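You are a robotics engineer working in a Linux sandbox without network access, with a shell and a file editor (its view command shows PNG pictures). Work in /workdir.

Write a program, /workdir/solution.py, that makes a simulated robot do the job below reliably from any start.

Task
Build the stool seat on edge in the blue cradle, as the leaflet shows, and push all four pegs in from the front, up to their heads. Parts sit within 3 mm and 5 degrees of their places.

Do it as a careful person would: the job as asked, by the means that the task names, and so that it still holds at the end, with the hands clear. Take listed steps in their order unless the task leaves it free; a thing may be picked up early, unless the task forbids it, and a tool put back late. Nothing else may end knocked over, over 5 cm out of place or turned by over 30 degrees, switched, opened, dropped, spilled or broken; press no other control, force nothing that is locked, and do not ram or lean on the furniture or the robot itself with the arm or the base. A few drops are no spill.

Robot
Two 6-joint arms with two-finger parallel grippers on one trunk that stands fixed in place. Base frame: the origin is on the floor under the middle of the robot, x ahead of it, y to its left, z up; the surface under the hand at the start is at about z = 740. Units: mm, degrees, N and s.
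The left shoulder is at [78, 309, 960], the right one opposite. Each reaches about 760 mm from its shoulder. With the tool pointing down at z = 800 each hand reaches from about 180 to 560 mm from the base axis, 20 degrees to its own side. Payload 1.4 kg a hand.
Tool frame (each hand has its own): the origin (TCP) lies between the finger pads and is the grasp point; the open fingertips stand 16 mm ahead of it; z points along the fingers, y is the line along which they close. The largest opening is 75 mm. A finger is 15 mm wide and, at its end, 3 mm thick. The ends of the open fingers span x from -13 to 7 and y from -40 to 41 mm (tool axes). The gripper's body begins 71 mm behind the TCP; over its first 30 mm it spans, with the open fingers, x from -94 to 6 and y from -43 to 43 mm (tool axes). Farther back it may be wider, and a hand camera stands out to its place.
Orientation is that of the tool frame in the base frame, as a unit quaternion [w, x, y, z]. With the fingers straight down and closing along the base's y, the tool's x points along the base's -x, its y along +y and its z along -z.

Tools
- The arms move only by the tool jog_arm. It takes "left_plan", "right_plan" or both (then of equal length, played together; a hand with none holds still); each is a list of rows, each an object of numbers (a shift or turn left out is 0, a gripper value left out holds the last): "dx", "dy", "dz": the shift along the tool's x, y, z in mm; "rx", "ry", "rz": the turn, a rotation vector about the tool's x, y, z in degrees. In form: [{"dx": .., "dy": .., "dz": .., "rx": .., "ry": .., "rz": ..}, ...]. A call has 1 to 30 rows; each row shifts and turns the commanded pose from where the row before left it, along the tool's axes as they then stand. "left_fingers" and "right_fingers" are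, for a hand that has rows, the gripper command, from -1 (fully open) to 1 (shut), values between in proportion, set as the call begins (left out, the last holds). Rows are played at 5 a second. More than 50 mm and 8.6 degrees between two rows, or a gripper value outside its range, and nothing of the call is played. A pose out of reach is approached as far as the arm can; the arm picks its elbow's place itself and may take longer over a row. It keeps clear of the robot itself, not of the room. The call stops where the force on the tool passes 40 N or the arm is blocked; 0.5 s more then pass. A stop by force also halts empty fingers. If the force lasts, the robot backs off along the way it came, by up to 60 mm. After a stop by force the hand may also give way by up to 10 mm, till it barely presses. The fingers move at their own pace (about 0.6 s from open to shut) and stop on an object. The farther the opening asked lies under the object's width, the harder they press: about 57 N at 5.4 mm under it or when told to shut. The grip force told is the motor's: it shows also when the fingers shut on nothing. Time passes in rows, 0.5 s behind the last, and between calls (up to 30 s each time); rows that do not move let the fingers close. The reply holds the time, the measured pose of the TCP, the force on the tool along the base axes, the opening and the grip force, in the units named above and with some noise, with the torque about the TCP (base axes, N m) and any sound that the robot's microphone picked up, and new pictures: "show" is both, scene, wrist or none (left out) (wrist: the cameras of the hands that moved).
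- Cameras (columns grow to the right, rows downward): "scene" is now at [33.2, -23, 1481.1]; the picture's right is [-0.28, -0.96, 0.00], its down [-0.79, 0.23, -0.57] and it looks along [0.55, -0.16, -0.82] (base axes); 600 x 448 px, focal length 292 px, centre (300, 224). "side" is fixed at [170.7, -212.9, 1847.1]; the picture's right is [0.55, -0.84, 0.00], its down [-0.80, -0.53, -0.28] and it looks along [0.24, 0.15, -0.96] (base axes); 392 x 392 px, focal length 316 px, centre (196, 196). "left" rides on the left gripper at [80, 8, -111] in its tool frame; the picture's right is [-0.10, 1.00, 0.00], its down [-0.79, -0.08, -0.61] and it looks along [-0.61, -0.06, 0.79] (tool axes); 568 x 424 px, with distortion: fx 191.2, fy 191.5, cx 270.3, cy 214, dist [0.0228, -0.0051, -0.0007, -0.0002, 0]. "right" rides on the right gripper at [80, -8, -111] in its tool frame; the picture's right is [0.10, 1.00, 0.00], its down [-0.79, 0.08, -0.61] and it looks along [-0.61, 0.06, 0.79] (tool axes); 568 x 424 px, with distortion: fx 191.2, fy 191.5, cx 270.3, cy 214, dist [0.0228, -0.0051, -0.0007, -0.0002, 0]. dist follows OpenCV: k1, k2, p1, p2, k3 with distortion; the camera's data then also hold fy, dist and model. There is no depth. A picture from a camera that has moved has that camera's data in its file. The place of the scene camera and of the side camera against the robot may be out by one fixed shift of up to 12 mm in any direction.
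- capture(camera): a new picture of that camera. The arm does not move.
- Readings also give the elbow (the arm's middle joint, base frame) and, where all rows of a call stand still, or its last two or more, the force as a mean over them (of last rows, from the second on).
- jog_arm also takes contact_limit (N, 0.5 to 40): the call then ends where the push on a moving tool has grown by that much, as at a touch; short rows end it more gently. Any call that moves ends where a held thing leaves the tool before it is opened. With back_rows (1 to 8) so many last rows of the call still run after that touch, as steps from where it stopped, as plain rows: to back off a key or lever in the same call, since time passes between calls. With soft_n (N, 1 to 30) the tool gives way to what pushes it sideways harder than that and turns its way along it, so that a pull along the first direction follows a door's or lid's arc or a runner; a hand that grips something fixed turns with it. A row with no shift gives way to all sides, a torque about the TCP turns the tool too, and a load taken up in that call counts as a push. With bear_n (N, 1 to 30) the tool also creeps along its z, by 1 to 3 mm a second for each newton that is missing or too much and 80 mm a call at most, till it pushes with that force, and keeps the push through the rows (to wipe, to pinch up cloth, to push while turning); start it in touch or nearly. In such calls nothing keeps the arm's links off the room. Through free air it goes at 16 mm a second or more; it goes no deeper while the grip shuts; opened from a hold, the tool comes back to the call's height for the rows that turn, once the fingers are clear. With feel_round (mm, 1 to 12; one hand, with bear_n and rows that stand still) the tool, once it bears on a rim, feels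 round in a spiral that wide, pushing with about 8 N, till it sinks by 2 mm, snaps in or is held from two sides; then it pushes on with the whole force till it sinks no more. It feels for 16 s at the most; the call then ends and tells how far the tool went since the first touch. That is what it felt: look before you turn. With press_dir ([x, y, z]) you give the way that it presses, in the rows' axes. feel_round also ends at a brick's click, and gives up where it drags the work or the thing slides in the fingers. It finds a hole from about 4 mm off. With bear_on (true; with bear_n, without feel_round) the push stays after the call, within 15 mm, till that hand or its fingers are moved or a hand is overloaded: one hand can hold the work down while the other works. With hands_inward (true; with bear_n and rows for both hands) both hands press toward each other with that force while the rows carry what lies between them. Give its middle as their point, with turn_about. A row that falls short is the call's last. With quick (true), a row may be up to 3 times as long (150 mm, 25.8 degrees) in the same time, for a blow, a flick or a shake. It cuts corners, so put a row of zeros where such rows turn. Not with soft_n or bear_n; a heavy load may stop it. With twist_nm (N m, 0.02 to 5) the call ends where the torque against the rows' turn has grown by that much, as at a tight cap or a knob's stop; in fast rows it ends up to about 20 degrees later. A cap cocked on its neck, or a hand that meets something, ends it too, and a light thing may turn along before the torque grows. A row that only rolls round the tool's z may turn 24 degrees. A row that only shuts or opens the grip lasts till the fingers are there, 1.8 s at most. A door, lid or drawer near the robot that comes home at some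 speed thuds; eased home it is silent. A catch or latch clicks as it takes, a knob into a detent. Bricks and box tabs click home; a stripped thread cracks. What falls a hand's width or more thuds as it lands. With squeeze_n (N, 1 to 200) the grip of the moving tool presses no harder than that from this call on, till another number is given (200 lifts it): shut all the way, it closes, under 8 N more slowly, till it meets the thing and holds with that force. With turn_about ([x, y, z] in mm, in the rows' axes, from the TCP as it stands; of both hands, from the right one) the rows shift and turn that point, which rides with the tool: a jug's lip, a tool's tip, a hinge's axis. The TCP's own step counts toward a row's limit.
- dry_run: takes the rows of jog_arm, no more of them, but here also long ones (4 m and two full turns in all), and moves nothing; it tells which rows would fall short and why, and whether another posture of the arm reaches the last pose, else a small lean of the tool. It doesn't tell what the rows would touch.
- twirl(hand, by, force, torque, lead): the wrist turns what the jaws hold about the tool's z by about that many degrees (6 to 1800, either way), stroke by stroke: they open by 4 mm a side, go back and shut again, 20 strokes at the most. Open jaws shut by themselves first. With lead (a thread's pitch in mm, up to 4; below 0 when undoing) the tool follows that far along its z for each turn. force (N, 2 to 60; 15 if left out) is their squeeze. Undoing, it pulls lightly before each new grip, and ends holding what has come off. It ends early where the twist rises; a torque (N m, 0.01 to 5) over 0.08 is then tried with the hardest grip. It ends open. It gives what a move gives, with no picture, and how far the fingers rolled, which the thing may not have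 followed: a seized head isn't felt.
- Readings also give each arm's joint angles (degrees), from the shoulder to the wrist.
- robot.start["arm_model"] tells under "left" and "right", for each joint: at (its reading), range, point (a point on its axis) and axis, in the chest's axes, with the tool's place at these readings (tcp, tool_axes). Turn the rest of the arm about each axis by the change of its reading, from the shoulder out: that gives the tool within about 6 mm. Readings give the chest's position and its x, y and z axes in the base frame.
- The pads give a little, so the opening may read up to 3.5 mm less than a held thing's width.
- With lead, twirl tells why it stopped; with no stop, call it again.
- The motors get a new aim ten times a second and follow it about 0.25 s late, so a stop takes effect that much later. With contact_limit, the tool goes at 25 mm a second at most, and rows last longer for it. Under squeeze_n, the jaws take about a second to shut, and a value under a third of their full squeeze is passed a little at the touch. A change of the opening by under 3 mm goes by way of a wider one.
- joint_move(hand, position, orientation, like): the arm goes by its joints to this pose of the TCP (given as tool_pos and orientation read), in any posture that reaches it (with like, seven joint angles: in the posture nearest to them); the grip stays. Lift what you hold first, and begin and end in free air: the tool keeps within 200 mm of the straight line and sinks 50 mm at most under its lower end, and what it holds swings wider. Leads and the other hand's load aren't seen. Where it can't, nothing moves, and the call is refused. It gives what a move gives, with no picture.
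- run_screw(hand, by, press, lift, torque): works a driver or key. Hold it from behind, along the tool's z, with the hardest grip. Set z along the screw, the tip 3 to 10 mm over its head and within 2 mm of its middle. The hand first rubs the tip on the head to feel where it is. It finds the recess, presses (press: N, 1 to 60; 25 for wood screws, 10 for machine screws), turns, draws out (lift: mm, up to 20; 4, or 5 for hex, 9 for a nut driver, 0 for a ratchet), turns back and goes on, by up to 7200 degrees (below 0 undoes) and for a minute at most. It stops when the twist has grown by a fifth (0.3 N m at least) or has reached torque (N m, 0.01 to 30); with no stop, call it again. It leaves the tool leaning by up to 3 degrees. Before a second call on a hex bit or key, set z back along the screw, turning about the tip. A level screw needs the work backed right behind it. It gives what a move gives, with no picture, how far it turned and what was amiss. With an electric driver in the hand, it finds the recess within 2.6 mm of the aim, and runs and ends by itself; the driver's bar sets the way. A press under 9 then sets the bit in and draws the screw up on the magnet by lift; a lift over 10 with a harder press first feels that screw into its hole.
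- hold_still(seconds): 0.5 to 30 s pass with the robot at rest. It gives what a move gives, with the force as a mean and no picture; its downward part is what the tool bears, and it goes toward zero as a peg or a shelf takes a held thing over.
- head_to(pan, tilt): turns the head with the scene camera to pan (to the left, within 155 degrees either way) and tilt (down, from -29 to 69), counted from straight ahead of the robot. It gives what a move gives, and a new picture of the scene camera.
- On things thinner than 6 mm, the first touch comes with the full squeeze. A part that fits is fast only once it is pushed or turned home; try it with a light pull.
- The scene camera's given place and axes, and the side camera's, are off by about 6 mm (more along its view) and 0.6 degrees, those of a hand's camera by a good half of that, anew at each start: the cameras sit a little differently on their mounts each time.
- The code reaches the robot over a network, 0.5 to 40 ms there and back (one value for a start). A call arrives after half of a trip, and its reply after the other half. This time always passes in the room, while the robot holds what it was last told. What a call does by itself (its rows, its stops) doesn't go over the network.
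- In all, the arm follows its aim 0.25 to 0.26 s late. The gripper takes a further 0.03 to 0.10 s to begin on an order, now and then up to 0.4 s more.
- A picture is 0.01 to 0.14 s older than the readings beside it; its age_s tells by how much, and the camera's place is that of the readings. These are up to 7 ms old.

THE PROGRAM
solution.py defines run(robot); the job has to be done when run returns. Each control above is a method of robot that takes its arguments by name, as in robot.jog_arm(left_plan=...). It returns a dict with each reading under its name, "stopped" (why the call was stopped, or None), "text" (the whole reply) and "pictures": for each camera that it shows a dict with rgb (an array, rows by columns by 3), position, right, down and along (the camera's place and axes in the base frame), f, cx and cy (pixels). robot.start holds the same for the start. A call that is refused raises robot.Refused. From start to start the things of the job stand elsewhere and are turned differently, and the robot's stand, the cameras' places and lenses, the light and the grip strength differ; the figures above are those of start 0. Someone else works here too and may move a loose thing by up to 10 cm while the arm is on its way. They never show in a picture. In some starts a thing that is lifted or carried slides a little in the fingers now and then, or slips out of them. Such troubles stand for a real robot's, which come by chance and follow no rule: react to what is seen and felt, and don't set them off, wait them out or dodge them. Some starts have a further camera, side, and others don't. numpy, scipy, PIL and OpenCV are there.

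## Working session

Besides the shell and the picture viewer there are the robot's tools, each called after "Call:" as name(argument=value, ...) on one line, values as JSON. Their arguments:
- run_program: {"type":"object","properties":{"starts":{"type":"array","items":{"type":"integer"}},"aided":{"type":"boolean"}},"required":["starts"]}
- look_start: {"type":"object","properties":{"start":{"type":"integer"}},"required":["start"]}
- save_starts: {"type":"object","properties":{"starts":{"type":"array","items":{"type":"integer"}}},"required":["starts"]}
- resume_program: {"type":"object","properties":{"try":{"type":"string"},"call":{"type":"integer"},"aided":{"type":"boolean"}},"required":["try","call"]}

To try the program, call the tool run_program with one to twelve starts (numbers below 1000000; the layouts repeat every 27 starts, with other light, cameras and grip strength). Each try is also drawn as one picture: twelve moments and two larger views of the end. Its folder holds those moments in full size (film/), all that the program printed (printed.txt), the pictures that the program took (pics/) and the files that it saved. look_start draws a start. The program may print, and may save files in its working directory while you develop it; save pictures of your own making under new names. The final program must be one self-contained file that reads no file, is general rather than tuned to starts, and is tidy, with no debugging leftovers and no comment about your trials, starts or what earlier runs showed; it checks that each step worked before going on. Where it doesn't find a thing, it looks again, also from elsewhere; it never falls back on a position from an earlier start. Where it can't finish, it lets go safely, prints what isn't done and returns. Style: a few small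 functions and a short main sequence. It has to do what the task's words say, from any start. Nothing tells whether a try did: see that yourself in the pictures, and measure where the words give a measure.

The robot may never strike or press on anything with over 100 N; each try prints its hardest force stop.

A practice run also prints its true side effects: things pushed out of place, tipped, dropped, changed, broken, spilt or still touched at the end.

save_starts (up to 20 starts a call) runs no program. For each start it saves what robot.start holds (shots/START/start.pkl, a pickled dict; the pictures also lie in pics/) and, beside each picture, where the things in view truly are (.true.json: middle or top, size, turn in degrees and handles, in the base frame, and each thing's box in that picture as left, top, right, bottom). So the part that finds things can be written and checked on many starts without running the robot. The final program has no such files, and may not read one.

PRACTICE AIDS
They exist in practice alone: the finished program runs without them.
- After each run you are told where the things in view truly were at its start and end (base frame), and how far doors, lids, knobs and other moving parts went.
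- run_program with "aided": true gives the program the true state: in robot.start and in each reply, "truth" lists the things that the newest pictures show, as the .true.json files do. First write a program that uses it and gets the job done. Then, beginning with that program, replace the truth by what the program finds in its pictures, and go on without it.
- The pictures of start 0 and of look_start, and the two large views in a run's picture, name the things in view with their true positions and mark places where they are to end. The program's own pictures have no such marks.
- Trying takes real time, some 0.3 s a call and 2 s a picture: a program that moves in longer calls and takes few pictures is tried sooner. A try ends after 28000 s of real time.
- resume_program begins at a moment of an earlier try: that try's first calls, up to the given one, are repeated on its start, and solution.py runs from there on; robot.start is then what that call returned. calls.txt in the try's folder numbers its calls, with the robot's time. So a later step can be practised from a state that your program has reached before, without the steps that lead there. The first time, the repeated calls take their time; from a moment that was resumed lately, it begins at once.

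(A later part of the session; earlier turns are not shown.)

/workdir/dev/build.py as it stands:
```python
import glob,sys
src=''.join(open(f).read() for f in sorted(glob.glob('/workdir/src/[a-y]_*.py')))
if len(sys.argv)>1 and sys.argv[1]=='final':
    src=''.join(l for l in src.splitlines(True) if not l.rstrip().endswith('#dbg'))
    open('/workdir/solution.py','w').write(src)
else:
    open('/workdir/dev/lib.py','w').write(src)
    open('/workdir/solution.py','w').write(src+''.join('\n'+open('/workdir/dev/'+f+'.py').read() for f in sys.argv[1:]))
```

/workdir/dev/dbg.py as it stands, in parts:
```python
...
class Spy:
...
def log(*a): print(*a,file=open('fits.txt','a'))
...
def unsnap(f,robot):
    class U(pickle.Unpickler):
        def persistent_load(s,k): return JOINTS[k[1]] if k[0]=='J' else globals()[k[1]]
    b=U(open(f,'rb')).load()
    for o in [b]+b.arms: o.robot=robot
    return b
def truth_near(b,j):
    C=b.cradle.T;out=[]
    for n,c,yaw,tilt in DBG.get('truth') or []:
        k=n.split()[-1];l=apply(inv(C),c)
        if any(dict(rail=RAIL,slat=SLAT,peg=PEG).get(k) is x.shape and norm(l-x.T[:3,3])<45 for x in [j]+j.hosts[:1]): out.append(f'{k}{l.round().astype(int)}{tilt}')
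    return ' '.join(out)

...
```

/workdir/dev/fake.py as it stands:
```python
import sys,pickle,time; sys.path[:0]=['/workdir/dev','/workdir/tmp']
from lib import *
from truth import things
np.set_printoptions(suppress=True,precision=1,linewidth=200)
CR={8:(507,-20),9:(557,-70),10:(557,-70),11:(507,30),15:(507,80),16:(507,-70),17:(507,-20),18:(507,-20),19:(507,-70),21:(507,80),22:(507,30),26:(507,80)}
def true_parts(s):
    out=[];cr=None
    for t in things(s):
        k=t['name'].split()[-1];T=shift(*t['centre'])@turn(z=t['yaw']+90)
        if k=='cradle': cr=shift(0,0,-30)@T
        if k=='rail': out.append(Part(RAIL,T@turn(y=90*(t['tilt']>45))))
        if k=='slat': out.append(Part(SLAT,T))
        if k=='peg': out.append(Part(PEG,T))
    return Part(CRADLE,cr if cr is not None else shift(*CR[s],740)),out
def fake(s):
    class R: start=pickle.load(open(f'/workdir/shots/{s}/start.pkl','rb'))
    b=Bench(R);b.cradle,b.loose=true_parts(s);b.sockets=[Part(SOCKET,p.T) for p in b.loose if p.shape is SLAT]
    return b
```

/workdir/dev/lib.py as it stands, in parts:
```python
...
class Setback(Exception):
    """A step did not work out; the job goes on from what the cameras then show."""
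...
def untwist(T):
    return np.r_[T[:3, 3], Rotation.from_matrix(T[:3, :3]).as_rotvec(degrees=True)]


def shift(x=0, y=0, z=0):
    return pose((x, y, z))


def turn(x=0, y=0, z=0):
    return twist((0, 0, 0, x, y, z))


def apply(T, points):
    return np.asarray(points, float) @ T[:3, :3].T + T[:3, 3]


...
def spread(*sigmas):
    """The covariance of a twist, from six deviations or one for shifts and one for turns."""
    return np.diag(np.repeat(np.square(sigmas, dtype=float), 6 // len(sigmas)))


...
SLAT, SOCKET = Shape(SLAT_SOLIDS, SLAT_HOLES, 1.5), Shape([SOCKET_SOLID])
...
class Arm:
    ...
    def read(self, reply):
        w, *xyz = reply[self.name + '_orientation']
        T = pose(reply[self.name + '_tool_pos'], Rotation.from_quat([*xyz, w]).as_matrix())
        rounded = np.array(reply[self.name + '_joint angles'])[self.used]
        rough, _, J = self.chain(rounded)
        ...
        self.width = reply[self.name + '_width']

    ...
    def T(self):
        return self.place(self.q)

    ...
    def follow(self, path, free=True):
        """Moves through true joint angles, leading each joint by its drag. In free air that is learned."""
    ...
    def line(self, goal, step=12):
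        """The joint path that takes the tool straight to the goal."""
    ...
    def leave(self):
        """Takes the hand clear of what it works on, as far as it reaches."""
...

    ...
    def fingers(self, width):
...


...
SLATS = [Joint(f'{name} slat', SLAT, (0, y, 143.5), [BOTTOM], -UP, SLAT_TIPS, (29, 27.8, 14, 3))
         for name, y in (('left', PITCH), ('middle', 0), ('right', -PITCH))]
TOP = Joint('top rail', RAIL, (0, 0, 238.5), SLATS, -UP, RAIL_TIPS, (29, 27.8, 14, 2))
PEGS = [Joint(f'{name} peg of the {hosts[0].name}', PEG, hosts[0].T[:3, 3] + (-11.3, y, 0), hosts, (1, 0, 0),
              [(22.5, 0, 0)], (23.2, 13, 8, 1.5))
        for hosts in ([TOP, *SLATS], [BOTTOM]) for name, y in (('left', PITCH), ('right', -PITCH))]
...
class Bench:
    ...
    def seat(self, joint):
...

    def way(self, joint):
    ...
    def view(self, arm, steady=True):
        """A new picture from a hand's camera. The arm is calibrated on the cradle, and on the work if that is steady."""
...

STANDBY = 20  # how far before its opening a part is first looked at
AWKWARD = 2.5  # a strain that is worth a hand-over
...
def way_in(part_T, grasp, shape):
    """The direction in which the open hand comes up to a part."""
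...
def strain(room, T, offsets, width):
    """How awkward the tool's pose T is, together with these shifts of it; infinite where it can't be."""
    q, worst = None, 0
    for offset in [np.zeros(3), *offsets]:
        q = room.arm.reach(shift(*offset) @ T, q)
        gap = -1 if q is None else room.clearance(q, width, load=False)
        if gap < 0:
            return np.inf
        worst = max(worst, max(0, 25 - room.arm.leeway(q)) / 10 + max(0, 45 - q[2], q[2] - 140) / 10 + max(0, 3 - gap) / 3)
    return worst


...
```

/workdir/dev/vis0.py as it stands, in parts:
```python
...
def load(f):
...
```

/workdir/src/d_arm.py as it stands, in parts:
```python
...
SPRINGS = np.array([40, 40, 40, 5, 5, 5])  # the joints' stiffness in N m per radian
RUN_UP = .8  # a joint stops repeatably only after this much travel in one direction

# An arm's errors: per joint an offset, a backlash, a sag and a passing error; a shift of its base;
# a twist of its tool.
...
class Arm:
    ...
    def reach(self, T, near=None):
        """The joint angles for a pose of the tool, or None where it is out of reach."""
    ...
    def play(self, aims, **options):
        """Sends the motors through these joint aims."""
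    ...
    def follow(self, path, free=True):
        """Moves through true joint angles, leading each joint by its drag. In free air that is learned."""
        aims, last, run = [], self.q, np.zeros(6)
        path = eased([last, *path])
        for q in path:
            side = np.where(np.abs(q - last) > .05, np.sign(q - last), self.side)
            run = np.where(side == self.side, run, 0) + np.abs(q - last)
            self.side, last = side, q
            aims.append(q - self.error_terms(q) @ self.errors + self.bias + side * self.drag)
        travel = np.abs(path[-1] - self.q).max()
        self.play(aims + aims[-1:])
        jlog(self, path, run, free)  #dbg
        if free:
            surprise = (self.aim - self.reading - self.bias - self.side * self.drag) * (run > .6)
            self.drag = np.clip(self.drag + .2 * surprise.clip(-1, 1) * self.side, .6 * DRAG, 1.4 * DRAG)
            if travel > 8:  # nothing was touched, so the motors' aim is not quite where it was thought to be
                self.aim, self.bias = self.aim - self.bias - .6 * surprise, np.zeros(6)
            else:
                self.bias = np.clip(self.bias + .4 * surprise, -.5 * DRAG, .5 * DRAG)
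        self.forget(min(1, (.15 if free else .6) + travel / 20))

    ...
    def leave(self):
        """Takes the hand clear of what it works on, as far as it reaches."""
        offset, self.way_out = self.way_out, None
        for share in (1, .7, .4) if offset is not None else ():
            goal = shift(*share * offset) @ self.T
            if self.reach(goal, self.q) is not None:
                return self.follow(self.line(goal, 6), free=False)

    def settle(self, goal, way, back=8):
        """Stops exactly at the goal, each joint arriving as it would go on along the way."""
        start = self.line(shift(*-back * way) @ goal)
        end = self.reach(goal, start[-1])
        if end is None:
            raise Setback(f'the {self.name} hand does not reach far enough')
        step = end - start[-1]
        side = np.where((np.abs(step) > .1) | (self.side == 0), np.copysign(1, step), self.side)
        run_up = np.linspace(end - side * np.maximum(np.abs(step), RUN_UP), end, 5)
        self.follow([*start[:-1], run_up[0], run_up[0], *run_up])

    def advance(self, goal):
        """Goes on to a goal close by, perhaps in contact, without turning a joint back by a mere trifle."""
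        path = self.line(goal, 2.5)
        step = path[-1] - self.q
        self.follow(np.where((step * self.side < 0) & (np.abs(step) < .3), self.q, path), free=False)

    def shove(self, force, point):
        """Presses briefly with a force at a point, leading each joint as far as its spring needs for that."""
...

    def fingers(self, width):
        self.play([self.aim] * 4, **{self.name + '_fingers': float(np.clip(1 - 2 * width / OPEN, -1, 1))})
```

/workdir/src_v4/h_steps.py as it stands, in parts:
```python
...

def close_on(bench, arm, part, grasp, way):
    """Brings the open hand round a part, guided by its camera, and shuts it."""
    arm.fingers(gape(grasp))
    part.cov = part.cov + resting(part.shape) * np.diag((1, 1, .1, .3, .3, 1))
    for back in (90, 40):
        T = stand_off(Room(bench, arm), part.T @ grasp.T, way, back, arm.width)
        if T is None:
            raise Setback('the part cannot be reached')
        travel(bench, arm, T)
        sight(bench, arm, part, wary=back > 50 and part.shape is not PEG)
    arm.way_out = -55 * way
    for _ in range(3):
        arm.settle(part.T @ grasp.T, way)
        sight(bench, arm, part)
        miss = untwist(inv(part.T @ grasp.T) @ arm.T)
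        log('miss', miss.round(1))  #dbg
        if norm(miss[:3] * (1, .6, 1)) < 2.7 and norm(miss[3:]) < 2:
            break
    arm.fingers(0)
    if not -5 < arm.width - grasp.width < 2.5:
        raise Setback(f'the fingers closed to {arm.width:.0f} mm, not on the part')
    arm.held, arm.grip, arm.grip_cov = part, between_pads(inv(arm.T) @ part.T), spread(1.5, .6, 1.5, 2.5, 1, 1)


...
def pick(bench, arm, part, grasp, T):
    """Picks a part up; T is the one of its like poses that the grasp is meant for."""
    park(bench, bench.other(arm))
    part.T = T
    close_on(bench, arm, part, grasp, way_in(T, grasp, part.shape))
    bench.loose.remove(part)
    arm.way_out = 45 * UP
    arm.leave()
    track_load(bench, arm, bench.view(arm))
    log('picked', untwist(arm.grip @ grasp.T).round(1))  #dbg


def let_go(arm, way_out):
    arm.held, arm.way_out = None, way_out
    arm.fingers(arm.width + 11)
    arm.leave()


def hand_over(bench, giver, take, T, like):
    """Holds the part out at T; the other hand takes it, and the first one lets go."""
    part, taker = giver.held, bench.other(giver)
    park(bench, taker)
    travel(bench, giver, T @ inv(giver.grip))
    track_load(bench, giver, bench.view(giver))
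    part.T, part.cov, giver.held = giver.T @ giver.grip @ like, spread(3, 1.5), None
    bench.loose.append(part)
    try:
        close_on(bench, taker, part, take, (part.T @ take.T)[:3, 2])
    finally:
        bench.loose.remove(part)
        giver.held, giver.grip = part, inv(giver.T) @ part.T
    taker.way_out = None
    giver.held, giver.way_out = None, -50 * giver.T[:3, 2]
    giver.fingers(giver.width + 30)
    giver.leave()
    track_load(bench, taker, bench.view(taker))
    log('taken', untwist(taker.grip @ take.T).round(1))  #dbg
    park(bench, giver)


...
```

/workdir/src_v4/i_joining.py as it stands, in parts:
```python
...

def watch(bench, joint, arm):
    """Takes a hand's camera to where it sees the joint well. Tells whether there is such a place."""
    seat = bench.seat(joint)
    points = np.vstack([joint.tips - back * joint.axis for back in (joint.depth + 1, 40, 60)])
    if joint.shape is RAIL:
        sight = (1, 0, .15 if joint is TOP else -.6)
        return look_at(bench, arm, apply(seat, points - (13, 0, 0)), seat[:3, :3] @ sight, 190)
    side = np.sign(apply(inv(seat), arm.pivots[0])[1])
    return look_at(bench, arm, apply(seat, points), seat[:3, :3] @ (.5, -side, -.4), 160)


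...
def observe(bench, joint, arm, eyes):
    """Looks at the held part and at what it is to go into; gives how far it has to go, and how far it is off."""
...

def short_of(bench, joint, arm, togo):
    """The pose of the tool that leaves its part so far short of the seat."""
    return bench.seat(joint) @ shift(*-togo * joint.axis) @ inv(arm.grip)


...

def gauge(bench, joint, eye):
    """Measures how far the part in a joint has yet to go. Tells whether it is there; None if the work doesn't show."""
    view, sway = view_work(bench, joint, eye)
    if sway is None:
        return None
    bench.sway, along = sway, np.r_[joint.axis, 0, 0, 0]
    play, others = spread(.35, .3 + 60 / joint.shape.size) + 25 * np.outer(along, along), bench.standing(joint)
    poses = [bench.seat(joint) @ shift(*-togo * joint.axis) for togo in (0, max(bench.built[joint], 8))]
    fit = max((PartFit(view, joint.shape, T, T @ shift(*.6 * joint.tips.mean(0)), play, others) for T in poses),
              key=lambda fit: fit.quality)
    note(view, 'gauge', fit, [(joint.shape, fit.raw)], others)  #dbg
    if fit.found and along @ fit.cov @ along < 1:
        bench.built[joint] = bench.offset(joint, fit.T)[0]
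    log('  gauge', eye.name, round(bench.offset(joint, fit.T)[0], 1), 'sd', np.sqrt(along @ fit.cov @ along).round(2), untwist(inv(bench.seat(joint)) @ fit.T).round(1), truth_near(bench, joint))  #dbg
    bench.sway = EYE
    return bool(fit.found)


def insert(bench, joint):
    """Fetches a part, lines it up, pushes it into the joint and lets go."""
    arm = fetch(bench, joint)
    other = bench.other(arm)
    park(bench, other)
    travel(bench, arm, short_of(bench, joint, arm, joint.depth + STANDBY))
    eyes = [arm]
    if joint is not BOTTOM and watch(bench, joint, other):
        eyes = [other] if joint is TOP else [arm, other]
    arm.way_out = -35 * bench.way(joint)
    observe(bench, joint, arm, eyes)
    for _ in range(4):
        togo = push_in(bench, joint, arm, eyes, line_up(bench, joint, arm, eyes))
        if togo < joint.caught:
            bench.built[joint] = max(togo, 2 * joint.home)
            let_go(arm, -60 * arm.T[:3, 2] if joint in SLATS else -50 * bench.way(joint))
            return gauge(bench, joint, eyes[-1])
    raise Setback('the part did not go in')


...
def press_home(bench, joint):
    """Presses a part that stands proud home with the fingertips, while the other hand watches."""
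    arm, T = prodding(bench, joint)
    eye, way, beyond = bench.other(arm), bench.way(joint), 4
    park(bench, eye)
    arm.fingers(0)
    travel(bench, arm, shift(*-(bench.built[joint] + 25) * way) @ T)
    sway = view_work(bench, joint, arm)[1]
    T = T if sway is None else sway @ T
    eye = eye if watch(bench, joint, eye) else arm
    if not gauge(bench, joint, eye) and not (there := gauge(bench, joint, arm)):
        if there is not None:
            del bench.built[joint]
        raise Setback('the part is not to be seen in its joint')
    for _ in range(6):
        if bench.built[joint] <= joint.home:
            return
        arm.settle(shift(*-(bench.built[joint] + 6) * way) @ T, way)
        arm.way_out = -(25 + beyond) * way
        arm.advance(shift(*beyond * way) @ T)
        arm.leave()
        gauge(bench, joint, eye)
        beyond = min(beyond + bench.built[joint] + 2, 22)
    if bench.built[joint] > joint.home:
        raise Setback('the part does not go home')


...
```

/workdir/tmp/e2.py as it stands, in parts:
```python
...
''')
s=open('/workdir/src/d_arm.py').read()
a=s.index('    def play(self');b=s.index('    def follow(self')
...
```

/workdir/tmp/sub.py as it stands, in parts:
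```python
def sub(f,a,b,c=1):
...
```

View /workdir/tmp/m.png

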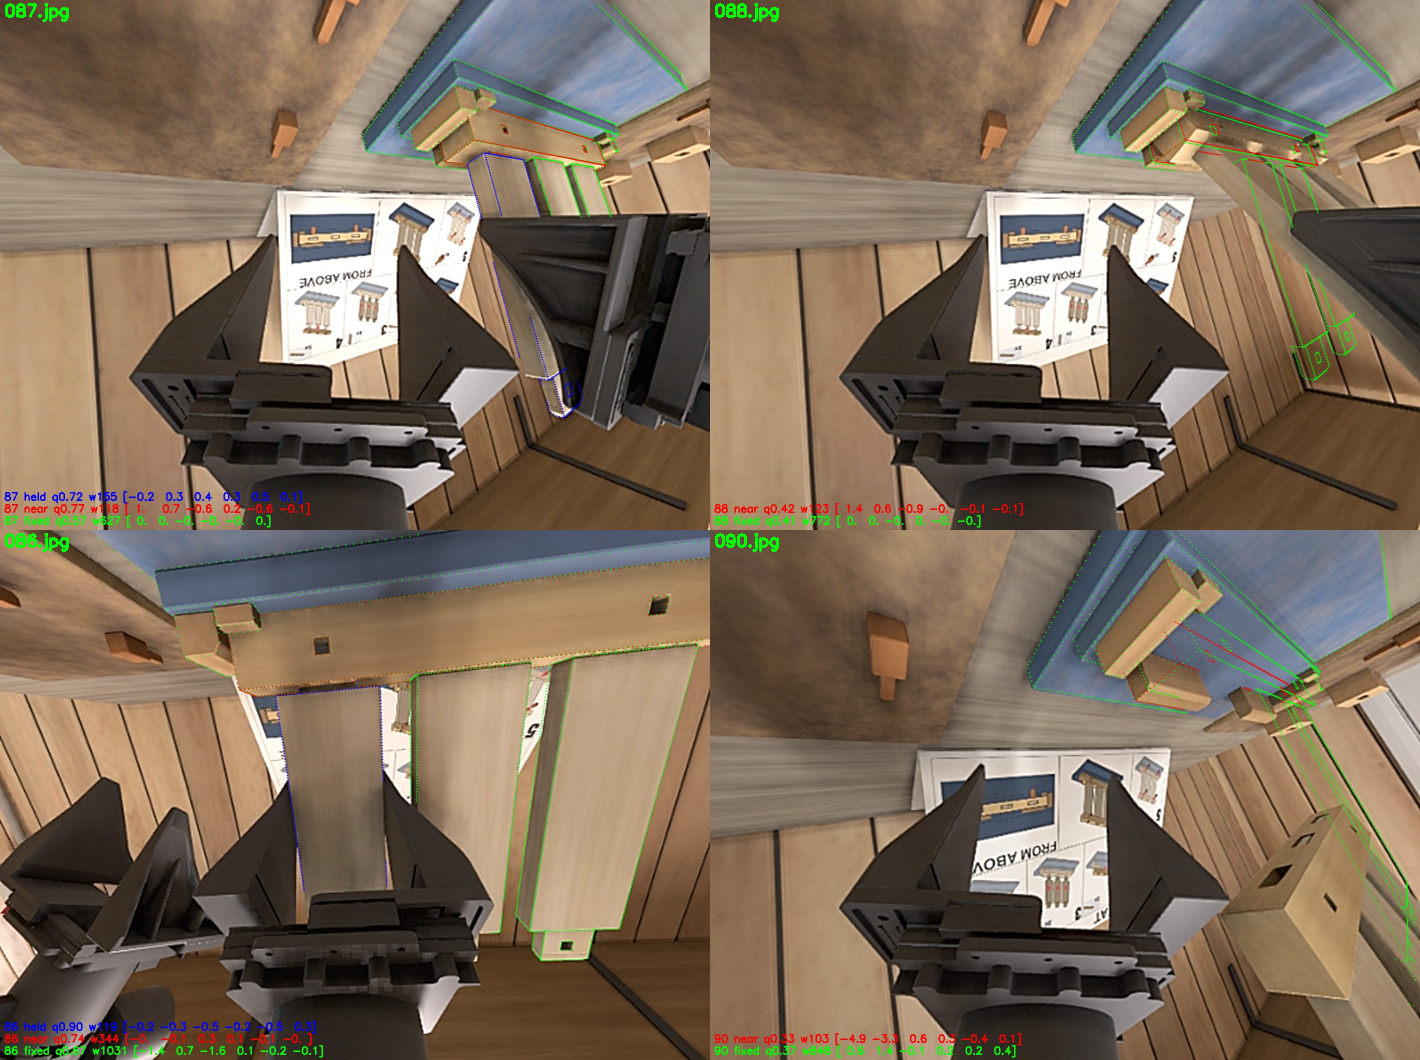

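```bash
cd /workdir; sed -n '176,186p' runs/032_start58/calls.txt | cut -c1-200; cat > dev/x11.py <<'E'
def run(robot):
    robot=Spy(robot);b=unsnap('/workdir/runs/032_start58/snap_182.pkl',robot)
    recs=[];f=open('/workdir/runs/032_start58/views.pkl','rb')
    try:
        while 1: recs.append(pickle.load(f))
    except EOFError: pass
    for n,a in ((86,b.arms[0]),(87,b.arms[1])):
        r=[r for r in recs if r['n']==n][0];a.aim,a.side=r['aim'].copy(),r['side'].copy();a.read(robot.start)
    a=b.arms[0];j=SLATS[2]
    P=lambda:untwist(inv(b.seat(j))@a.T@turn(y=-(180-68)))
    def show(t):
        print(t,P().round(1),'lead',(a.aim-a.reading).round(1),truth_near(b,j))
    show('start')
    a.fingers(a.width+11);show('open')
    MODE=open('/workdir/tmp/mode').read().strip()
    if MODE=='look':
        b.view(a);show('view')
        for k in range(5):
            a.follow(a.line(shift(*-6*a.T[:3,2])@a.T,6),free=False);b.view(a);show('step')
    else:
        a.way_out=-60*a.T[:3,2];a.leave()
    b.view(b.arms[1]);show('end')
E
echo same > tmp/mode; export OMP_NUM_THREADS=1; python3 dev/build.py dbg x11
```

```text
176 375.6 s jog_arm
177 377.8 s jog_arm
178 378.5 s jog_arm
179 379.4 s jog_arm
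180 381.4 s jog_arm
181 384.5 s jog_arm
182 385.2 s jog_arm
183 389.7 s jog_arm
184 391.2 s jog_arm
185 396.9 s jog_arm
186 397.7 s jog_arm
```

Call:
resume_program(try="032_start58", call=179, aided=true)

```text
start 58: the program ran to its end; ended at 385 s after 3 calls; force stops 0; side effects: none; picture: runs/040_start58/film.png
truly, at the start (base frame, mm): seat slat middle [397.0, 434.0, 859.0], turned -85.0 degrees; seat slat middle [476.0, 441.0, 859.0], turned -85.0 degrees; seat slat middle [556.0, 448.0, 859.0], turned -85.0 degrees; mortised rail middle [524.0, -208.0, 764.0], turned -3.0 degrees; square peg middle [437.0, 327.0, 756.0], turned -85.0 degrees; square peg middle [478.0, -135.0, 756.0], turned -93.0 degrees; mortised rail middle [498.0, -316.0, 762.0], turned -12.0 degrees; square peg middle [536.0, 336.0, 756.0], turned -85.0 degrees; square peg middle [578.0, -141.0, 756.0], turned -93.0 degrees; parts board middle [480.0, 396.0, 759.0], turned -85.0 degrees; seat cradle middle [507.0, 80.0, 770.0], turned -90.0 degrees; parts board middle [524.0, -203.0, 744.0], turned -93.0 degrees
truly, at the end (base frame, mm): seat slat middle [507.0, 152.0, 884.0], turned -90.0 degrees; seat slat middle [507.0, 80.0, 884.0], turned -90.0 degrees; seat slat middle [507.0, 9.0, 884.0], turned -90.0 degrees; mortised rail middle [507.0, 80.0, 789.0], turned 90.0 degrees; square peg middle [436.0, 327.0, 756.0], turned -85.0 degrees; square peg middle [479.0, -135.0, 756.0], turned -93.0 degrees; mortised rail middle [498.0, -316.0, 762.0], turned -12.0 degrees; square peg middle [535.0, 336.0, 756.0], turned -85.0 degrees; square peg middle [578.0, -141.0, 756.0], turned -93.0 degrees; parts board middle [524.0, -203.0, 744.0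], turned -93.0 degrees; seat cradle middle [507.0, 80.0, 770.0], turned -90.0 degrees; seat leaflet middle [779.0, 90.0, 873.0], turned -90.0 degrees; parts board middle [479.0, 396.0, 759.0], turned -85.0 degrees
start [ -8.2   0.1 -21.7   0.1   0.    0.1] lead [-0.3 -0.6  0.5 -0.5  2.7 -1.6] 
open [ -7.2   4.8 -20.8   1.8  -0.4   0.7] lead [-0.2 -0.6  0.5 -0.5  1.5 -0.2] slat[ -4 -73 144]0 rail[-4 -2 49]0
end [-61.4   3.1  -3.2   1.9  -0.3   0.7] lead [ 0.6 -2.1  1.3  1.8  1.2  1.3] slat[ -3 -73 144]0 rail[-4 -2 49]0
```

```bash
cd /workdir; for s in 54 56 59 62 63; do echo == $s; awk '/## left peg of the top/{f=1} f' runs/032_start$s/fits.txt | grep "^##\|  gauge\|  push" | sed -E 's/  +/ /g; s/## ([a-z])[a-z]* peg of the ([a-z])[a-z ]* /\n#\1\2 /; s/ gauge ([lr])[a-z]* ([-0-9.]*) sd ([0-9.]*) \[[^]]*\]/ G\1 \2/; s/rail\[ *([-0-9]*)[^]]*\]([0-9]*)/r\1,\2/; s/peg\[ *([-0-9]*)[^]]*\][0-9]*/p\1/; s/ push ([-0-9.]*) [0-9]/ P \1/' | tr '\n' ';' | sed 's/;;#/\n#/g' | cut -c1-330; echo; done
```

```text
== 54
;#lt None; P 20.7 r-8,0 p-39; P 13.4 r-8,0 p-32; P 5.8 r-8,0 p-24; Gl 4.9 r-8,0 p-24
#lt 4.883169644447651; Gl 5.9 r-8,0 p-24; Gl 4.8 r-8,0 p-23; Gl 1.9 r-8,0 p-21; Gl 0.2 r-8,0 p-19
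#rt None; P 21.8 p-40 r-7,0; P 21.2 p-32 r1,3; P 9.4 p-25 r-4,1; P 8.0 p-16 r3,3; Gl 8.3 p-28 r-8,0
#rt 8.335182028398716; Gl 8.4 p-28 r-8,0; Gl 6.3 p-26 r-8,0; Gl 1.3 p-21 r-8,0
#lb None; P 23.0 r-8,0 p-40; P 15.5 r-8,0 p-33; P 10.9 r-8,0 p-28; P 6.0 r-8,0 p-23; Gr 6.4 r-8,0 p-23
#lb 6.441548790398198; Gr 5.9 r-8,0 p-23; Gr 5.2 r-8,0 p-22; Gr 0.5 r-8,0 p-18
#rb None; P 21.6 r-8,0 p-40; P 20.6 r-7,0 p-39; P 10.1 r-7,0 p-28; P 4.9 r-7,0 p-23; Gl 4.6 r-7,0 p-23
#rb 4.562599119224256; Gl 4.6 r-7,0 p-23; Gl 1.4 r-7,0 p-19;

== 56
;#lt None; P 20.8 r-4,0 p-36; P 12.5 r-4,0 p-28; P 4.4 r-4,1 p-20; Gl 5.4 r-4,0 p-21
#lt 5.432691472429362; Gl 5.1 r-4,0 p-21; Gl 4.7 r-4,0 p-20; Gl 3.2 r-4,0 p-19; Gl -0.5 r-4,0 p-16
#rt None; P 22.8 r-2,1 p-37; P 22.9 r6,3 p-28; P 22.7 r2,2 p-32; P 20.8 r-3,0 p-36; P 20.3 r4,2 p-28; P 20.2 r-4,0 p-36; P 12.5 r-4,0 p-28; P 4.4 r-4,0 p-20; Gl 6.1 r-4,0 p-21
#rt 6.107326662194147; Gl 5.5 r-4,0 p-21; Gl 5.2 r-4,0 p-20; Gl 4.1 r-4,0 p-19; Gl 1.0 r-4,0 p-16
#lb None; P 21.0 r-4,0 p-36; P 12.3 r-4,0 p-27; P 3.8 r-4,1 p-18; Gl 3.5 r-4,0 p-19
#lb 3.457375157157429; Gl 3.1 r-4,0 p-19; Gl 0.2 r-4,0 p-15
#rb None; P 20.5 r-4,0 p-35; P 11.6 r-4,0 p-26; P 4.6 r-4,0 p-19; Gl 4.6 r-4,0 p-19
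#rb 4.63666193325129; Gr 3.9 r-4,0 p-19; Gr 3.7 r-4,0 p-19; Gr 3.1 r-4,0 p-18; Gr 0.6 r-3,0 p-15;

== 59

== 62
;#lt None; P 20.0 r-9,180 p-41; P 14.0 r-9,180 p-34; P 7.1 r-9,180 p-27; Gl 7.3 r-9,180 p-28
#lt 7.299569736809524; Gl 7.5 r-9,180 p-28; Gl 6.6 r-9,180 p-27; Gl 0.7 r-9,180 p-21
#rt None; P 20.9 r-9,180 p-42; P 20.5 r-2,178 p-35; P 6.8 r-8,180 p-27; Gl 6.7 r-9,180 p-28
#rt 6.650660025143807; Gl 7.1 r-9,180 p-28; Gl 0.0 r-9,180 p-22
#lb None; P 21.0 r-9,0 p-41; P 16.0 r-9,0 p-37; P 7.4 r-9,0 p-28; Gr 8.3 r-9,0 p-28
#lb 8.263425133123349; Gr 8.2 r-9,0 p-28; Gr 4.7 r-9,0 p-24; Gr 3.7 r-9,0 p-20; Gr 4.0 r-9,0 p-20; Gr 0.9 r-8,0 p-20
#rb None; P 21.7 p-42 r-8,0; P 16.1 p-37 r-8,0; P 11.0 p-32 r-8,0; P 6.9 p-28 r-8,0; Gr 7.0 p-28 r-8,0
#rb 7.014527231213805; Gr 6.9 p-28 r-8,0; Gr 3.8 p-25 r-8,0; Gr 3.3 p-25 r-8,0; Gr 0.7 p-21 r-8,0;

== 63
;#lt None; P 21.1 r4,0 p-28; P 13.9 r4,0 p-21; P 6.7 r4,0 p-14; Gl 6.4 r4,0 p-14
#lt 6.379293426584212; Gl 6.3 r4,0 p-14; Gl 5.5 r4,0 p-13; Gl 3.9 r4,0 p-12; Gl 3.0 r4,0 p-11; Gl 0.0 r4,0 p-8
#rt None; P 22.9 r5,0 p-31; P 23.0 r11,2 p-24; P 21.7 r4,0 p-30; P 13.7 r4,0 p-22; P 8.3 r7,1 p-13; P 1.2 r5,0 p-9; Gl 1.5 r4,0 p-10
#lb None; P 22.3 r4,0 p-30; P 13.9 r4,0 p-23; P 7.6 r4,0 p-15; Gr 8.4 r4,0 p-15
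#lb 7.5874337410905; Gr 7.5 r4,0 p-15; Gr 5.1 r4,0 p-11; Gr 0.5 r5,0 p-7
#rb None; P 21.5 p-29 r5,0; P 14.7 p-22 r5,0
#rb None; P 20.9 p-28 r4,0; P 12.0 p-19 r4,0; P 5.1 p-12 r4,0; Gl 5.3 p-12 r4,0
#rb 5.3423043842695925; Gl 4.7 p-12 r4,0; Gl 0.0 p-8 r5,0;
```

```bash
cd /workdir; for d in runs/029_* runs/030_* runs/032_*; do [ -f $d/fits.txt ] && grep "^##\|  gauge\|  push\|Setback: " $d/fits.txt | sed -E 's/  +/ /g' | awk -v d=${d:5} '/^##/{if(s~/slat None|top rail None/ && s!~/peg/)print d,s; s=$0; next} /push/{s=s" "$2; next} /gauge/{s=s" G"$3; next} {s=s" !"substr($0,21,30)} END{if(s~/slat None|top rail None/ && s!~/peg/)print d,s}' | sed 's/## //; s/ None//; s/_start/:/' ; done | cut -c1-170
```

```text
029:1 left slat !the right hand does not reach 
029:1 left slat 27.7 21.5 13.3 G1.5
029:1 middle slat 28.0 26.8 20.7 15.8 10.9 G0.3
029:1 right slat 27.2 27.1 11.1 G0.8
029:1 top rail !the right hand does not reach 
029:1 top rail 24.7 12.9
029:1 top rail !no such part is within reach
029:1 top rail !no such part is within reach
029:1 top rail !no such part is within reach
029:15 left slat 26.2 18.0 10.5 G-0.1
029:15 middle slat 25.4 17.6 11.0 G0.7
029:15 right slat 28.5 27.9 26.0 19.1 12.6 G0.2
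029:15 top rail 28.6 28.3 26.2 21.9 15.1 11.3 G-0.0
029:6 left slat 27.8 27.6 15.6 15.1 G1.7
029:6 middle slat 28.0 27.5 11.0 G0.2
029:6 right slat 28.5 26.1 15.6 9.2 G0.4
029:6 top rail 28.5 28.9 21.7 13.7 G-0.2
029:9 left slat 26.2 18.7 18.6 G0.2
029:9 middle slat !the right arm stopped: out of 
029:9 middle slat 28.8 27.7 2.6 G0.5
029:9 right slat 29.2 27.1 26.8 2.3 G1.8
029:9 top rail 28.1 16.7 10.8
032:54 left slat 27.0 26.7 4.1 G-0.5
032:54 middle slat 31.3 30.5 29.5 29.0 35.0 37.4 !the part did not go in
032:54 middle slat 30.5 24.0 18.3 14.7 9.5 G1.9
032:54 right slat 27.5 26.9 29.5 35.6 28.8 41.5 !the part did not go in
032:54 right slat 28.4 22.4 18.1 10.5 G-0.2
032:54 top rail !the part is not where it was
032:54 top rail !the part is not where it was
032:54 top rail 29.4 32.5 22.3 13.6 G-0.3
032:55 left slat 27.7 27.0 23.4 22.7 G-0.3
032:55 middle slat 27.4 17.9 9.7 G0.5
032:55 right slat 26.5 26.5 3.1 G1.0
032:55 top rail 15.5 8.4 G0.6
032:56 left slat 28.8 28.1 28.8 28.2 29.7 31.1 30.0 29.3 !the part did not go in
032:56 left slat 29.4 29.2 30.0 27.1 26.9 10.7 G0.5
032:56 middle slat 28.0 18.8 12.0 G1.1
032:56 right slat 28.0 27.2 0.8 G1.7
032:56 top rail 24.8 15.8 9.9 G0.2
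032:58 left slat 27.1 19.7 11.5 G-0.5
032:58 middle slat 29.8 30.3 28.2 19.0 17.1 9.9 G1.1
032:58 right slat 27.9 27.4 27.0 3.5
032:59 left slat 25.9 16.1 10.4 G0.3
032:59 middle slat 24.2 16.9 9.6 G0.6
032:59 right slat 30.2 30.4 32.8 29.4 33.2 !the part did not go in
032:59 right slat 31.8 31.0 31.8 28.6 29.5 31.3 30.2 !the part did not go in
032:59 right slat 37.0 38.0 32.0 28.8 33.5 !the part did not go in
032:59 right slat 27.4 27.1 26.6 1.2 G0.1
032:59 top rail !the part is not where it was
032:59 top rail !the part is not where it was
032:59 top rail !the part is not where it was
032:61 left slat 26.5 19.1 11.2 G0.7
032:61 middle slat 28.3 28.1 28.1 27.0 9.1 G-0.5
032:61 right slat 28.6 28.0 35.5 33.0 33.7 !the part did not go in
032:61 right slat 26.5 21.8 14.7 10.6 G2.3
032:61 top rail 34.7 25.4 17.9 9.8 G0.0
032:62 left slat 27.7 26.5 23.2 14.5 7.2 G0.6
032:62 middle slat 31.2 30.4 30.8 30.2 27.8 27.5 6.6 G0.4
032:62 right slat 30.6 30.4 29.7 37.7 !the part did not go in
032:62 right slat 29.1 28.3 28.4 28.2 27.6 14.6 14.9 G1.6
032:62 top rail !the right arm stopped: stopped
032:62 top rail !the part is not where it was
032:62 top rail 17.9 5.8 G-0.2
032:63 left slat 28.1 22.0 21.5 G-0.1
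032:63 middle slat 27.7 27.5 6.8 G0.1
032:63 right slat 27.0 19.6 14.4 11.2 G0.1
032:63 top rail !the part is not where it was
032:63 top rail 5.8 G0.1
```

```bash
cd /workdir; cat tmp/js.py | head -20; cat > tmp/q3.py <<'E'
import pickle,glob,numpy as np
np.set_printoptions(suppress=True,precision=2,linewidth=200)
def loadall(f):
    f=open(f,'rb');o=[]
    try:
        while 1:o.append(pickle.load(f))
    except EOFError: return o
R=[r for d in glob.glob('/workdir/runs/032_*')+glob.glob('/workdir/runs/029_*') for r in loadall(d+'/joints.pkl') if r['free'] and r['load'] and r['run'].max()<4 and r['run'].min()>.7]
q=np.array([r['q'] for r in R]);e=np.array([r['T'][:3,:3]@(r['J']@r['e'])[:3] for r in R])
print(len(R))
for lo,hi in ((0,35),(35,42),(42,50),(50,58),(58,66),(66,80),(80,100),(100,120),(120,160)):
    m=(q[:,2]>=lo)&(q[:,2]<hi)
    if m.sum(): print(lo,hi,m.sum(),'rms',np.sqrt((e[m]**2).mean(0)),'med',np.median(np.abs(e[m]),0))
E
python3 tmp/q3.py; cat tmp/plan.py
```

```text
import pickle,glob,numpy as np
np.set_printoptions(suppress=True,precision=2,linewidth=200)
def loadall(f):
    out=[]
    with open(f,'rb') as h:
        while True:
            try: out.append(pickle.load(h))
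            except Exception: return out
R=[]
for f in sorted(glob.glob('/workdir/runs/03[012]*/joints.pkl')+glob.glob('/workdir/runs/029*/joints.pkl')):
    r=loadall(f)
    for i,x in enumerate(r): x['f']=f.split('/')[-2];x['i']=i
    R+=r
if __name__=='__main__':
    print(len(R),R[0].keys())
    A=lambda k,S:np.array([x[k] for x in S])
    S=[x for x in R if x['free']]
    run=A('run',S);e=A('e',S);side=A('side',S);lead=A('lead',S)
    long=run.max(1)>8
    for name,m in(('long',long),('short',~long)):
369
35 42 11 rms [1.46 1.71 4.36] med [1.08 1.27 4.14]
42 50 67 rms [0.84 1.17 4.4 ] med [0.44 0.77 2.68]
50 58 23 rms [2.22 1.4  4.35] med [0.89 1.05 3.65]
58 66 23 rms [0.73 0.87 2.72] med [0.31 0.48 1.16]
66 80 33 rms [2.84 1.52 4.97] med [1.41 1.02 2.62]
80 100 96 rms [0.95 1.02 2.42] med [0.53 0.81 1.14]
100 120 92 rms [0.92 0.97 1.63] med [0.59 0.64 0.9 ]
120 160 24 rms [0.94 1.01 1.04] med [0.67 0.71 0.55]
import sys,time;sys.path[:0]=['/workdir/dev','/workdir/tmp']
import lib
from fake import *
lib.log=lambda *a:None
def job(s):
    b=fake(s);out=[];pr=[];t=time.time()
    for a in b.arms: a.reading=PARKED.astype(float)
    for j in JOINTS:
        fit={a:costs(placings(b,j,a,GRASPS[j.shape])) for a in b.arms};txt=''.join(a.name[0].upper() for a in b.arms if fit[a])+':'
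        try: a,p,g,T=best_pick(b,j.shape,fit)
        except Setback: out.append(txt+'NOPICK');b.built[j]=0;continue
        c=picks(b,p,a,[g])[g][0];b.loose.remove(p);txt+=a.name[0]+f'{c:.0f}'
        for k in range(3):
            h=Grasp(g.T@twist(RNG.normal(size=6)*[1.5,0,1.5,0,1.5,0]),g.width,0);pl=placings(b,j,a,[h],4)
            e=pl[h][0] if pl else np.inf
            plan=e>AWKWARD and meeting(b,j.shape,a,{h:0},takings(j.shape,a,b.other(a),fit))
            if pl and not(plan and plan[0]<e+1): txt+=f'+{pl[h][0]:.0f}';break
            if not plan: txt+='LAY';break
            a=b.other(a);g=plan[2];txt+=f'>{plan[0]:.0f}'
        else: txt+='LOOP'
        out.append(txt);b.built[j]=0
        try: pr.append(prodding(b,j)[0].name[0])
        except Setback: pr.append('-')
    return f'{s} {time.time()-t:.0f}s '+' '.join(out)+' '+''.join(pr)
if __name__=='__main__':
    from multiprocessing import Pool
    for r in Pool(2).imap(job,list(map(int,sys.argv[1:])) or range(27)): print(r,flush=True)
```

```bash
cd /workdir; cat > tmp/e1.py <<'E'
from sub import sub
sub('d','''RUN_UP = .8  # a joint stops repeatably only after this much travel in one direction
''','''RUN_UP = .8  # a joint stops repeatably only after this much travel in one direction
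RUN_IN = 18  # and the tool only after this long a run
''')
sub('d','self.bias + .4 * surprise','self.bias + .3 * surprise')
sub('d','self.follow(self.line(goal, 6), free=False)','self.follow(self.line(goal, 4), free=False)')
s=open('/workdir/src/d_arm.py').read()
a=s.index('    def settle(');b=s.index('    def advance(')
sub('d',s[a:b],'''    def settle(self, goal, way, beyond=0):
        """Runs along the way to the goal, each joint with a run-up; and without a halt so far beyond, where it may touch."""
        start = self.line(shift(*-RUN_IN * way) @ goal)
        end = self.reach(goal, start[-1])
        if end is None:
            raise Setback(f'the {self.name} hand does not reach far enough')
        step = end - start[-1]
        side = np.where((np.abs(step) > .2) | (self.side == 0), np.copysign(1, step), self.side)
        run_up = np.linspace(end - side * np.maximum(np.abs(step), RUN_UP), end, 6)
        onward = np.linspace(end, end + step * (step * side > 0) * beyond / RUN_IN, beyond // 3 + 1)[1:]
        self.follow([*start[:-1], run_up[0], *run_up, *onward], free=not beyond)

''')
sub('d','''    def fingers(self, width):''','''    def relax(self):
        """Takes the strain out of the joints, so that the hand does not jump when it lets go."""
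        self.play([self.reading + self.bias] * 2)
        self.side = np.zeros(6)

    def fingers(self, width):''')
sub('g','STANDBY = 20','STANDBY = 22')
sub('g','max(0, 45 - q[2], q[2] - 140) / 10','max(0, 55 - q[2], q[2] - 140) / 10')
sub('h','''def close_on(bench, arm, part, grasp, way):
    """Brings the open hand round a part, guided by its camera, and shuts it."""''','''def close_on(bench, arm, part, grasp, way, halts):
    """Brings the open hand round a part, guided by its camera at halts so far before it, and shuts it."""''')
sub('h','for back in (90, 40):','for back in halts:')
sub('h','way_in(T, grasp, part.shape))\n    bench.loose.remove','way_in(T, grasp, part.shape), (90, 40))\n    bench.loose.remove')
sub('h','''    arm.held, arm.way_out = None, way_out
    arm.fingers(arm.width + 11)
''','''    arm.relax()
    width, arm.held, arm.way_out = arm.width + (11 if arm.held.shape is SLAT else 18), None, way_out
    arm.fingers(width)
''')
sub('h','''    part.T, part.cov, giver.held = giver.T @ giver.grip @ like, spread(3, 1.5), None
''','''    part.T, part.cov, giver.held = giver.T @ giver.grip @ like, spread(3, 1.5), None
''')
sub('h','(part.T @ take.T)[:3, 2])\n','(part.T @ take.T)[:3, 2], [45])\n')
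sub('h','giver.held, giver.grip = part, inv(giver.T) @ part.T','giver.held = part')
sub('h','''    taker.way_out = None
    giver.held, giver.way_out = None, -50 * giver.T[:3, 2]
''','''    taker.way_out = None
    giver.relax()
    giver.held, giver.way_out = None, -50 * giver.T[:3, 2]
''')
s=open('/workdir/src/i_joining.py').read()
a=s.index('def short_of(');b=s.index('def gauge(')
sub('i',s[a:b],'''def short_of(bench, joint, arm, togo, offset=0):
    """The pose of the tool that leaves its part so far short of the seat, and by the offset beside it."""
    return bench.seat(joint) @ shift(*offset - togo * joint.axis) @ inv(arm.grip)


def line_up(bench, joint, arm, eyes):
    """Brings the held part to rest right before its opening, where arm and grip are measured anew."""
    for attempt in range(5):
        arm.settle(short_of(bench, joint, arm, joint.depth + 7), bench.way(joint))
        if observe(bench, joint, arm, eyes)[1] < 2 + attempt / 2:
            return
    raise Setback('the part cannot be lined up')


def push_in(bench, joint, arm, eyes, offset):
    """Runs the held part into its opening and pushes it on, step by step. Gives how far it then has to go."""
    togo, stalls, force = joint.depth - 1.5, 0, 0 if TOP in joint.hosts else 1.5 if joint in PEGS else 2.5
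    arm.settle(short_of(bench, joint, arm, joint.depth + 3, offset), bench.way(joint), beyond=10)
    for _ in range(12):
        before, (togo, aside) = togo, observe(bench, joint, arm, eyes)
        stalls = stalls + 1 if before - togo < 1.5 else 0
        log('  push', round(togo, 1), stalls, 'aside', round(aside, 1), offset, truth_near(bench, joint))  #dbg
        missed = togo > joint.depth + 1.5 or togo > joint.depth - 1.2 and (stalls > 1 or aside > 2.2 + norm(offset))
        stuck = stalls > (0 if togo < joint.caught - 4 else 3) or norm(untwist(bench.sway)[3:]) > 3.5
        if togo < joint.enough or missed or stuck:
            break
        arm.advance(short_of(bench, joint, arm, max(togo - 8, joint.enough - 4), offset))
        if stalls and force:
            arm.shove(min(stalls, 2) * force * bench.way(joint), apply(arm.T @ arm.grip, joint.tips.mean(0)))
    return togo


''')
sub('i','''    for _ in range(4):
        togo = push_in(bench, joint, arm, eyes, line_up(bench, joint, arm, eyes))
        if togo < joint.caught:
            bench.built[joint] = max(togo, 2 * joint.home)
            let_go(arm, -60 * arm.T[:3, 2] if joint in SLATS else -50 * bench.way(joint))
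            return gauge(bench, joint, eyes[-1])
''','''    for offset in SEARCH @ np.eye(3)[joint.axis == 0]:
        line_up(bench, joint, arm, eyes)
        togo = push_in(bench, joint, arm, eyes, offset)
        if togo < joint.caught:
            bench.built[joint] = max(togo, 2 * joint.home)
            let_go(arm, -60 * arm.T[:3, 2] if joint in SLATS else -50 * bench.way(joint))
            if joint not in PEGS:  # these are always pressed home
                gauge(bench, joint, eyes[-1])
            return
''')
sub('i','''def watch(''','''SEARCH = 1.6 * np.array([(0, 0), (0, 0), (1, 0), (-1, 0), (0, 1), (0, -1)])  # where to try, beside an opening as it is seen


def watch(''')
sub('i','bench.way(joint), 4\n','bench.way(joint), 8\n')
sub('i','''        if bench.built[joint] <= joint.home:
            return
        arm.settle(shift(*-(bench.built[joint] + 6) * way) @ T, way)
        arm.way_out = -(25 + beyond) * way
        arm.advance(shift(*beyond * way) @ T)
        arm.leave()
        gauge(bench, joint, eye)
''','''        before = bench.built[joint]
        arm.way_out = -(25 + beyond) * way
        arm.settle(shift(*-(before + 4) * way) @ T, way, beyond=int(before + 4 + beyond))
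        arm.leave()
        gauge(bench, joint, eye)
        if max(before, bench.built[joint]) <= joint.home:
            return
''')
sub('e','(23.2, 13, 8, 1.5)','(23.2, 13, 8, 1.8)')
E
PYTHONPATH=tmp python3 tmp/e1.py; grep -n "like" src/h_steps.py; bash tmp/lg.sh 032_start61 "peg of" 40 200 | tail -42
```

```text
105:    found = bench.refit(view, part) and not (wary and likeness(bench, view, part)[0] < .12)
106:    log('sight', found, round(likeness(bench, view, part)[0], 2), part.T[:3, 3], np.sqrt(np.diag(part.cov)))  #dbg
156:    """Picks a part up; T is the one of its like poses that the grasp is meant for."""
174:def hand_over(bench, giver, take, T, like):
180:    part.T, part.cov, giver.held = giver.T @ giver.grip @ like, spread(3, 1.5), None
241:    """The arm, part, grasp and like pose to pick with: straight for the joint, else for a hand-over, else anyhow."""
268:        effort, like = placing.get(held, (np.inf, None))
272:            arm.grip = arm.grip @ inv(like)
 |## left peg of the top rail None |pick 1.2 left [542.14 187.63 755.6 ] [-20.5 0. 12. 0. 135. 0. ]153 f0.65/807 |sight True 0.1 [542.67 187.28 754.96] [3.39 0.2 2.66 0.93 0.75 0.56]
154 f0.60/613 |sight False 0.0 [542.67 187.28 754.96] [3.39 0.2 2.66 0.93 0.75 0.56] |!! t): |<run_path>.Setback: the part is not where it was |## left peg of the top rail None |cradle [np.float64(0.7
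155 f0.73/229
156 f0.73/859
157 f0.79/446
158 f0.76/661 |pick 1.2 right [ 539.28 -214.83 754.65] [-20.5 0. 12. 0. 135. 0. ]
159 f0.63/957 |sight True 0.1 [ 539.23 -215.25 755.04] [3.4 0.37 2.72 0.91 0.69 0.61]
160 f0.59/728 |sight True 0.04 [ 538.43 -215.73 756.24] [2.52 0.26 1.19 0.83 0.58 0.53]
161 f0.58/540 |sight True 0.03 [ 539.3 -215.98 755.85] [2.2 0.29 0.48 0.82 0.59 0.63] |miss [-1.3 1.4 -1.3 0.5 -0.1 0.5]
162 f0.59/712 S0.88/29 |picked [ 1.2 -0.2 -1.1 0. 3.4 -0.3] |effort 0.3 False
163 f0.77/112 n0.74/502
164 f0.75/231 n0.82/359
163 h0.82/29 | r [-46.3 -3.3 0.1 0.4 -0.3 -0.5] [46.3 3.5] sway [2. 0.2 1.1 0.8]
164 S0.86/26 | l [-43.7 -3.4 0.1 0.4 -2.7 -1.1] [43.7 3.9] sway [ 3.3 -0.5 0.1 0.9]
165 f0.71/84 n0.73/600
166 f0.72/235 n0.81/371
165 h0.83/29 | r [-26.1 -3. 2.8 -0.3 0.4 -0.9] [26.1 3.3] sway [2.1 0.1 1.5 0.8]
166 h0.86/23 | l [-26.4 -3.4 3. -0.5 0.2 -1.4] [26.4 4. ] sway [ 3.8 -0.6 0.1 1. ]
167 f0.79/111 n0.68/554
168 f0.71/242 n0.80/355
167 h0.85/29 | r [-28.8 -2. -5.1 -0.4 1.5 -0.1] [28.8 5.7] sway [ 1.5 0.2 -0.7 0.2]
168 S0.83/25 | l [-28.6 -2.2 -7.7 -0.4 -0.3 -0.6] [28.6 7.6] sway [ 3.9 -0.5 0.1 1.1]
169 f0.78/90 n0.73/616
170 f0.73/247 n0.81/362
169 S0.85/29 | r [-30.8 1.2 2.7 0.4 2.3 0.5] [30.8 1.8] sway [ 1.7 -0.1 -0.7 0.2]
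170 S0.85/25 | l [-29.3 1. -0.5 0.4 -0.3 0. ] [29.3 1. ] sway [ 3.9 -0.5 0.1 1.1]
171 f0.74/73 n0.70/637
172 f0.72/250 n0.80/371
171 S0.83/30 | r [-24.6 -0.7 7. 0.3 1.7 0.6] [24.6 6.4] sway [ 2. -0. -0.6 0.5]
172 S0.83/23 | l [-22.7 -0.6 3.8 0.2 0.1 0.3] [22.7 3.7] sway [ 4.8 -0.3 0.1 1.3] | push 22.7 0 rail[ -3 -3 239]0 peg[-39 69 243]90
173 f0.75/88 n0.72/575
174 f0.76/253 n0.80/365
173 S0.87/30 | r [-30.7 -1.1 4.5 0. 1.9 0.3] [30.7 3.7] sway [ 2. -0.2 -0.6 0.4]
174 S0.83/25 | l [-28.7 -1.2 1.1 -0. -0.2 -0. ] [28.7 1.2] sway [ 4. -0.1 0. 1. ]
175 f0.75/98 n0.71/584
176 f0.72/264 n0.81/369
175 S0.88/30 | r [-30.4 -0.3 7.3 0.1 2. 0.1] [30.4 6.5] sway [ 2.3 -0.2 -0.6 0.5]
176 S0.85/25 | l [-28.5 -0.2 4. 0. 0.1 -0. ] [28.5 3.9] sway [ 4.1 -0.2 0. 1.2]
177 f0.81/100 n0.72/568
178 f0.76/266 n0.80/360
```

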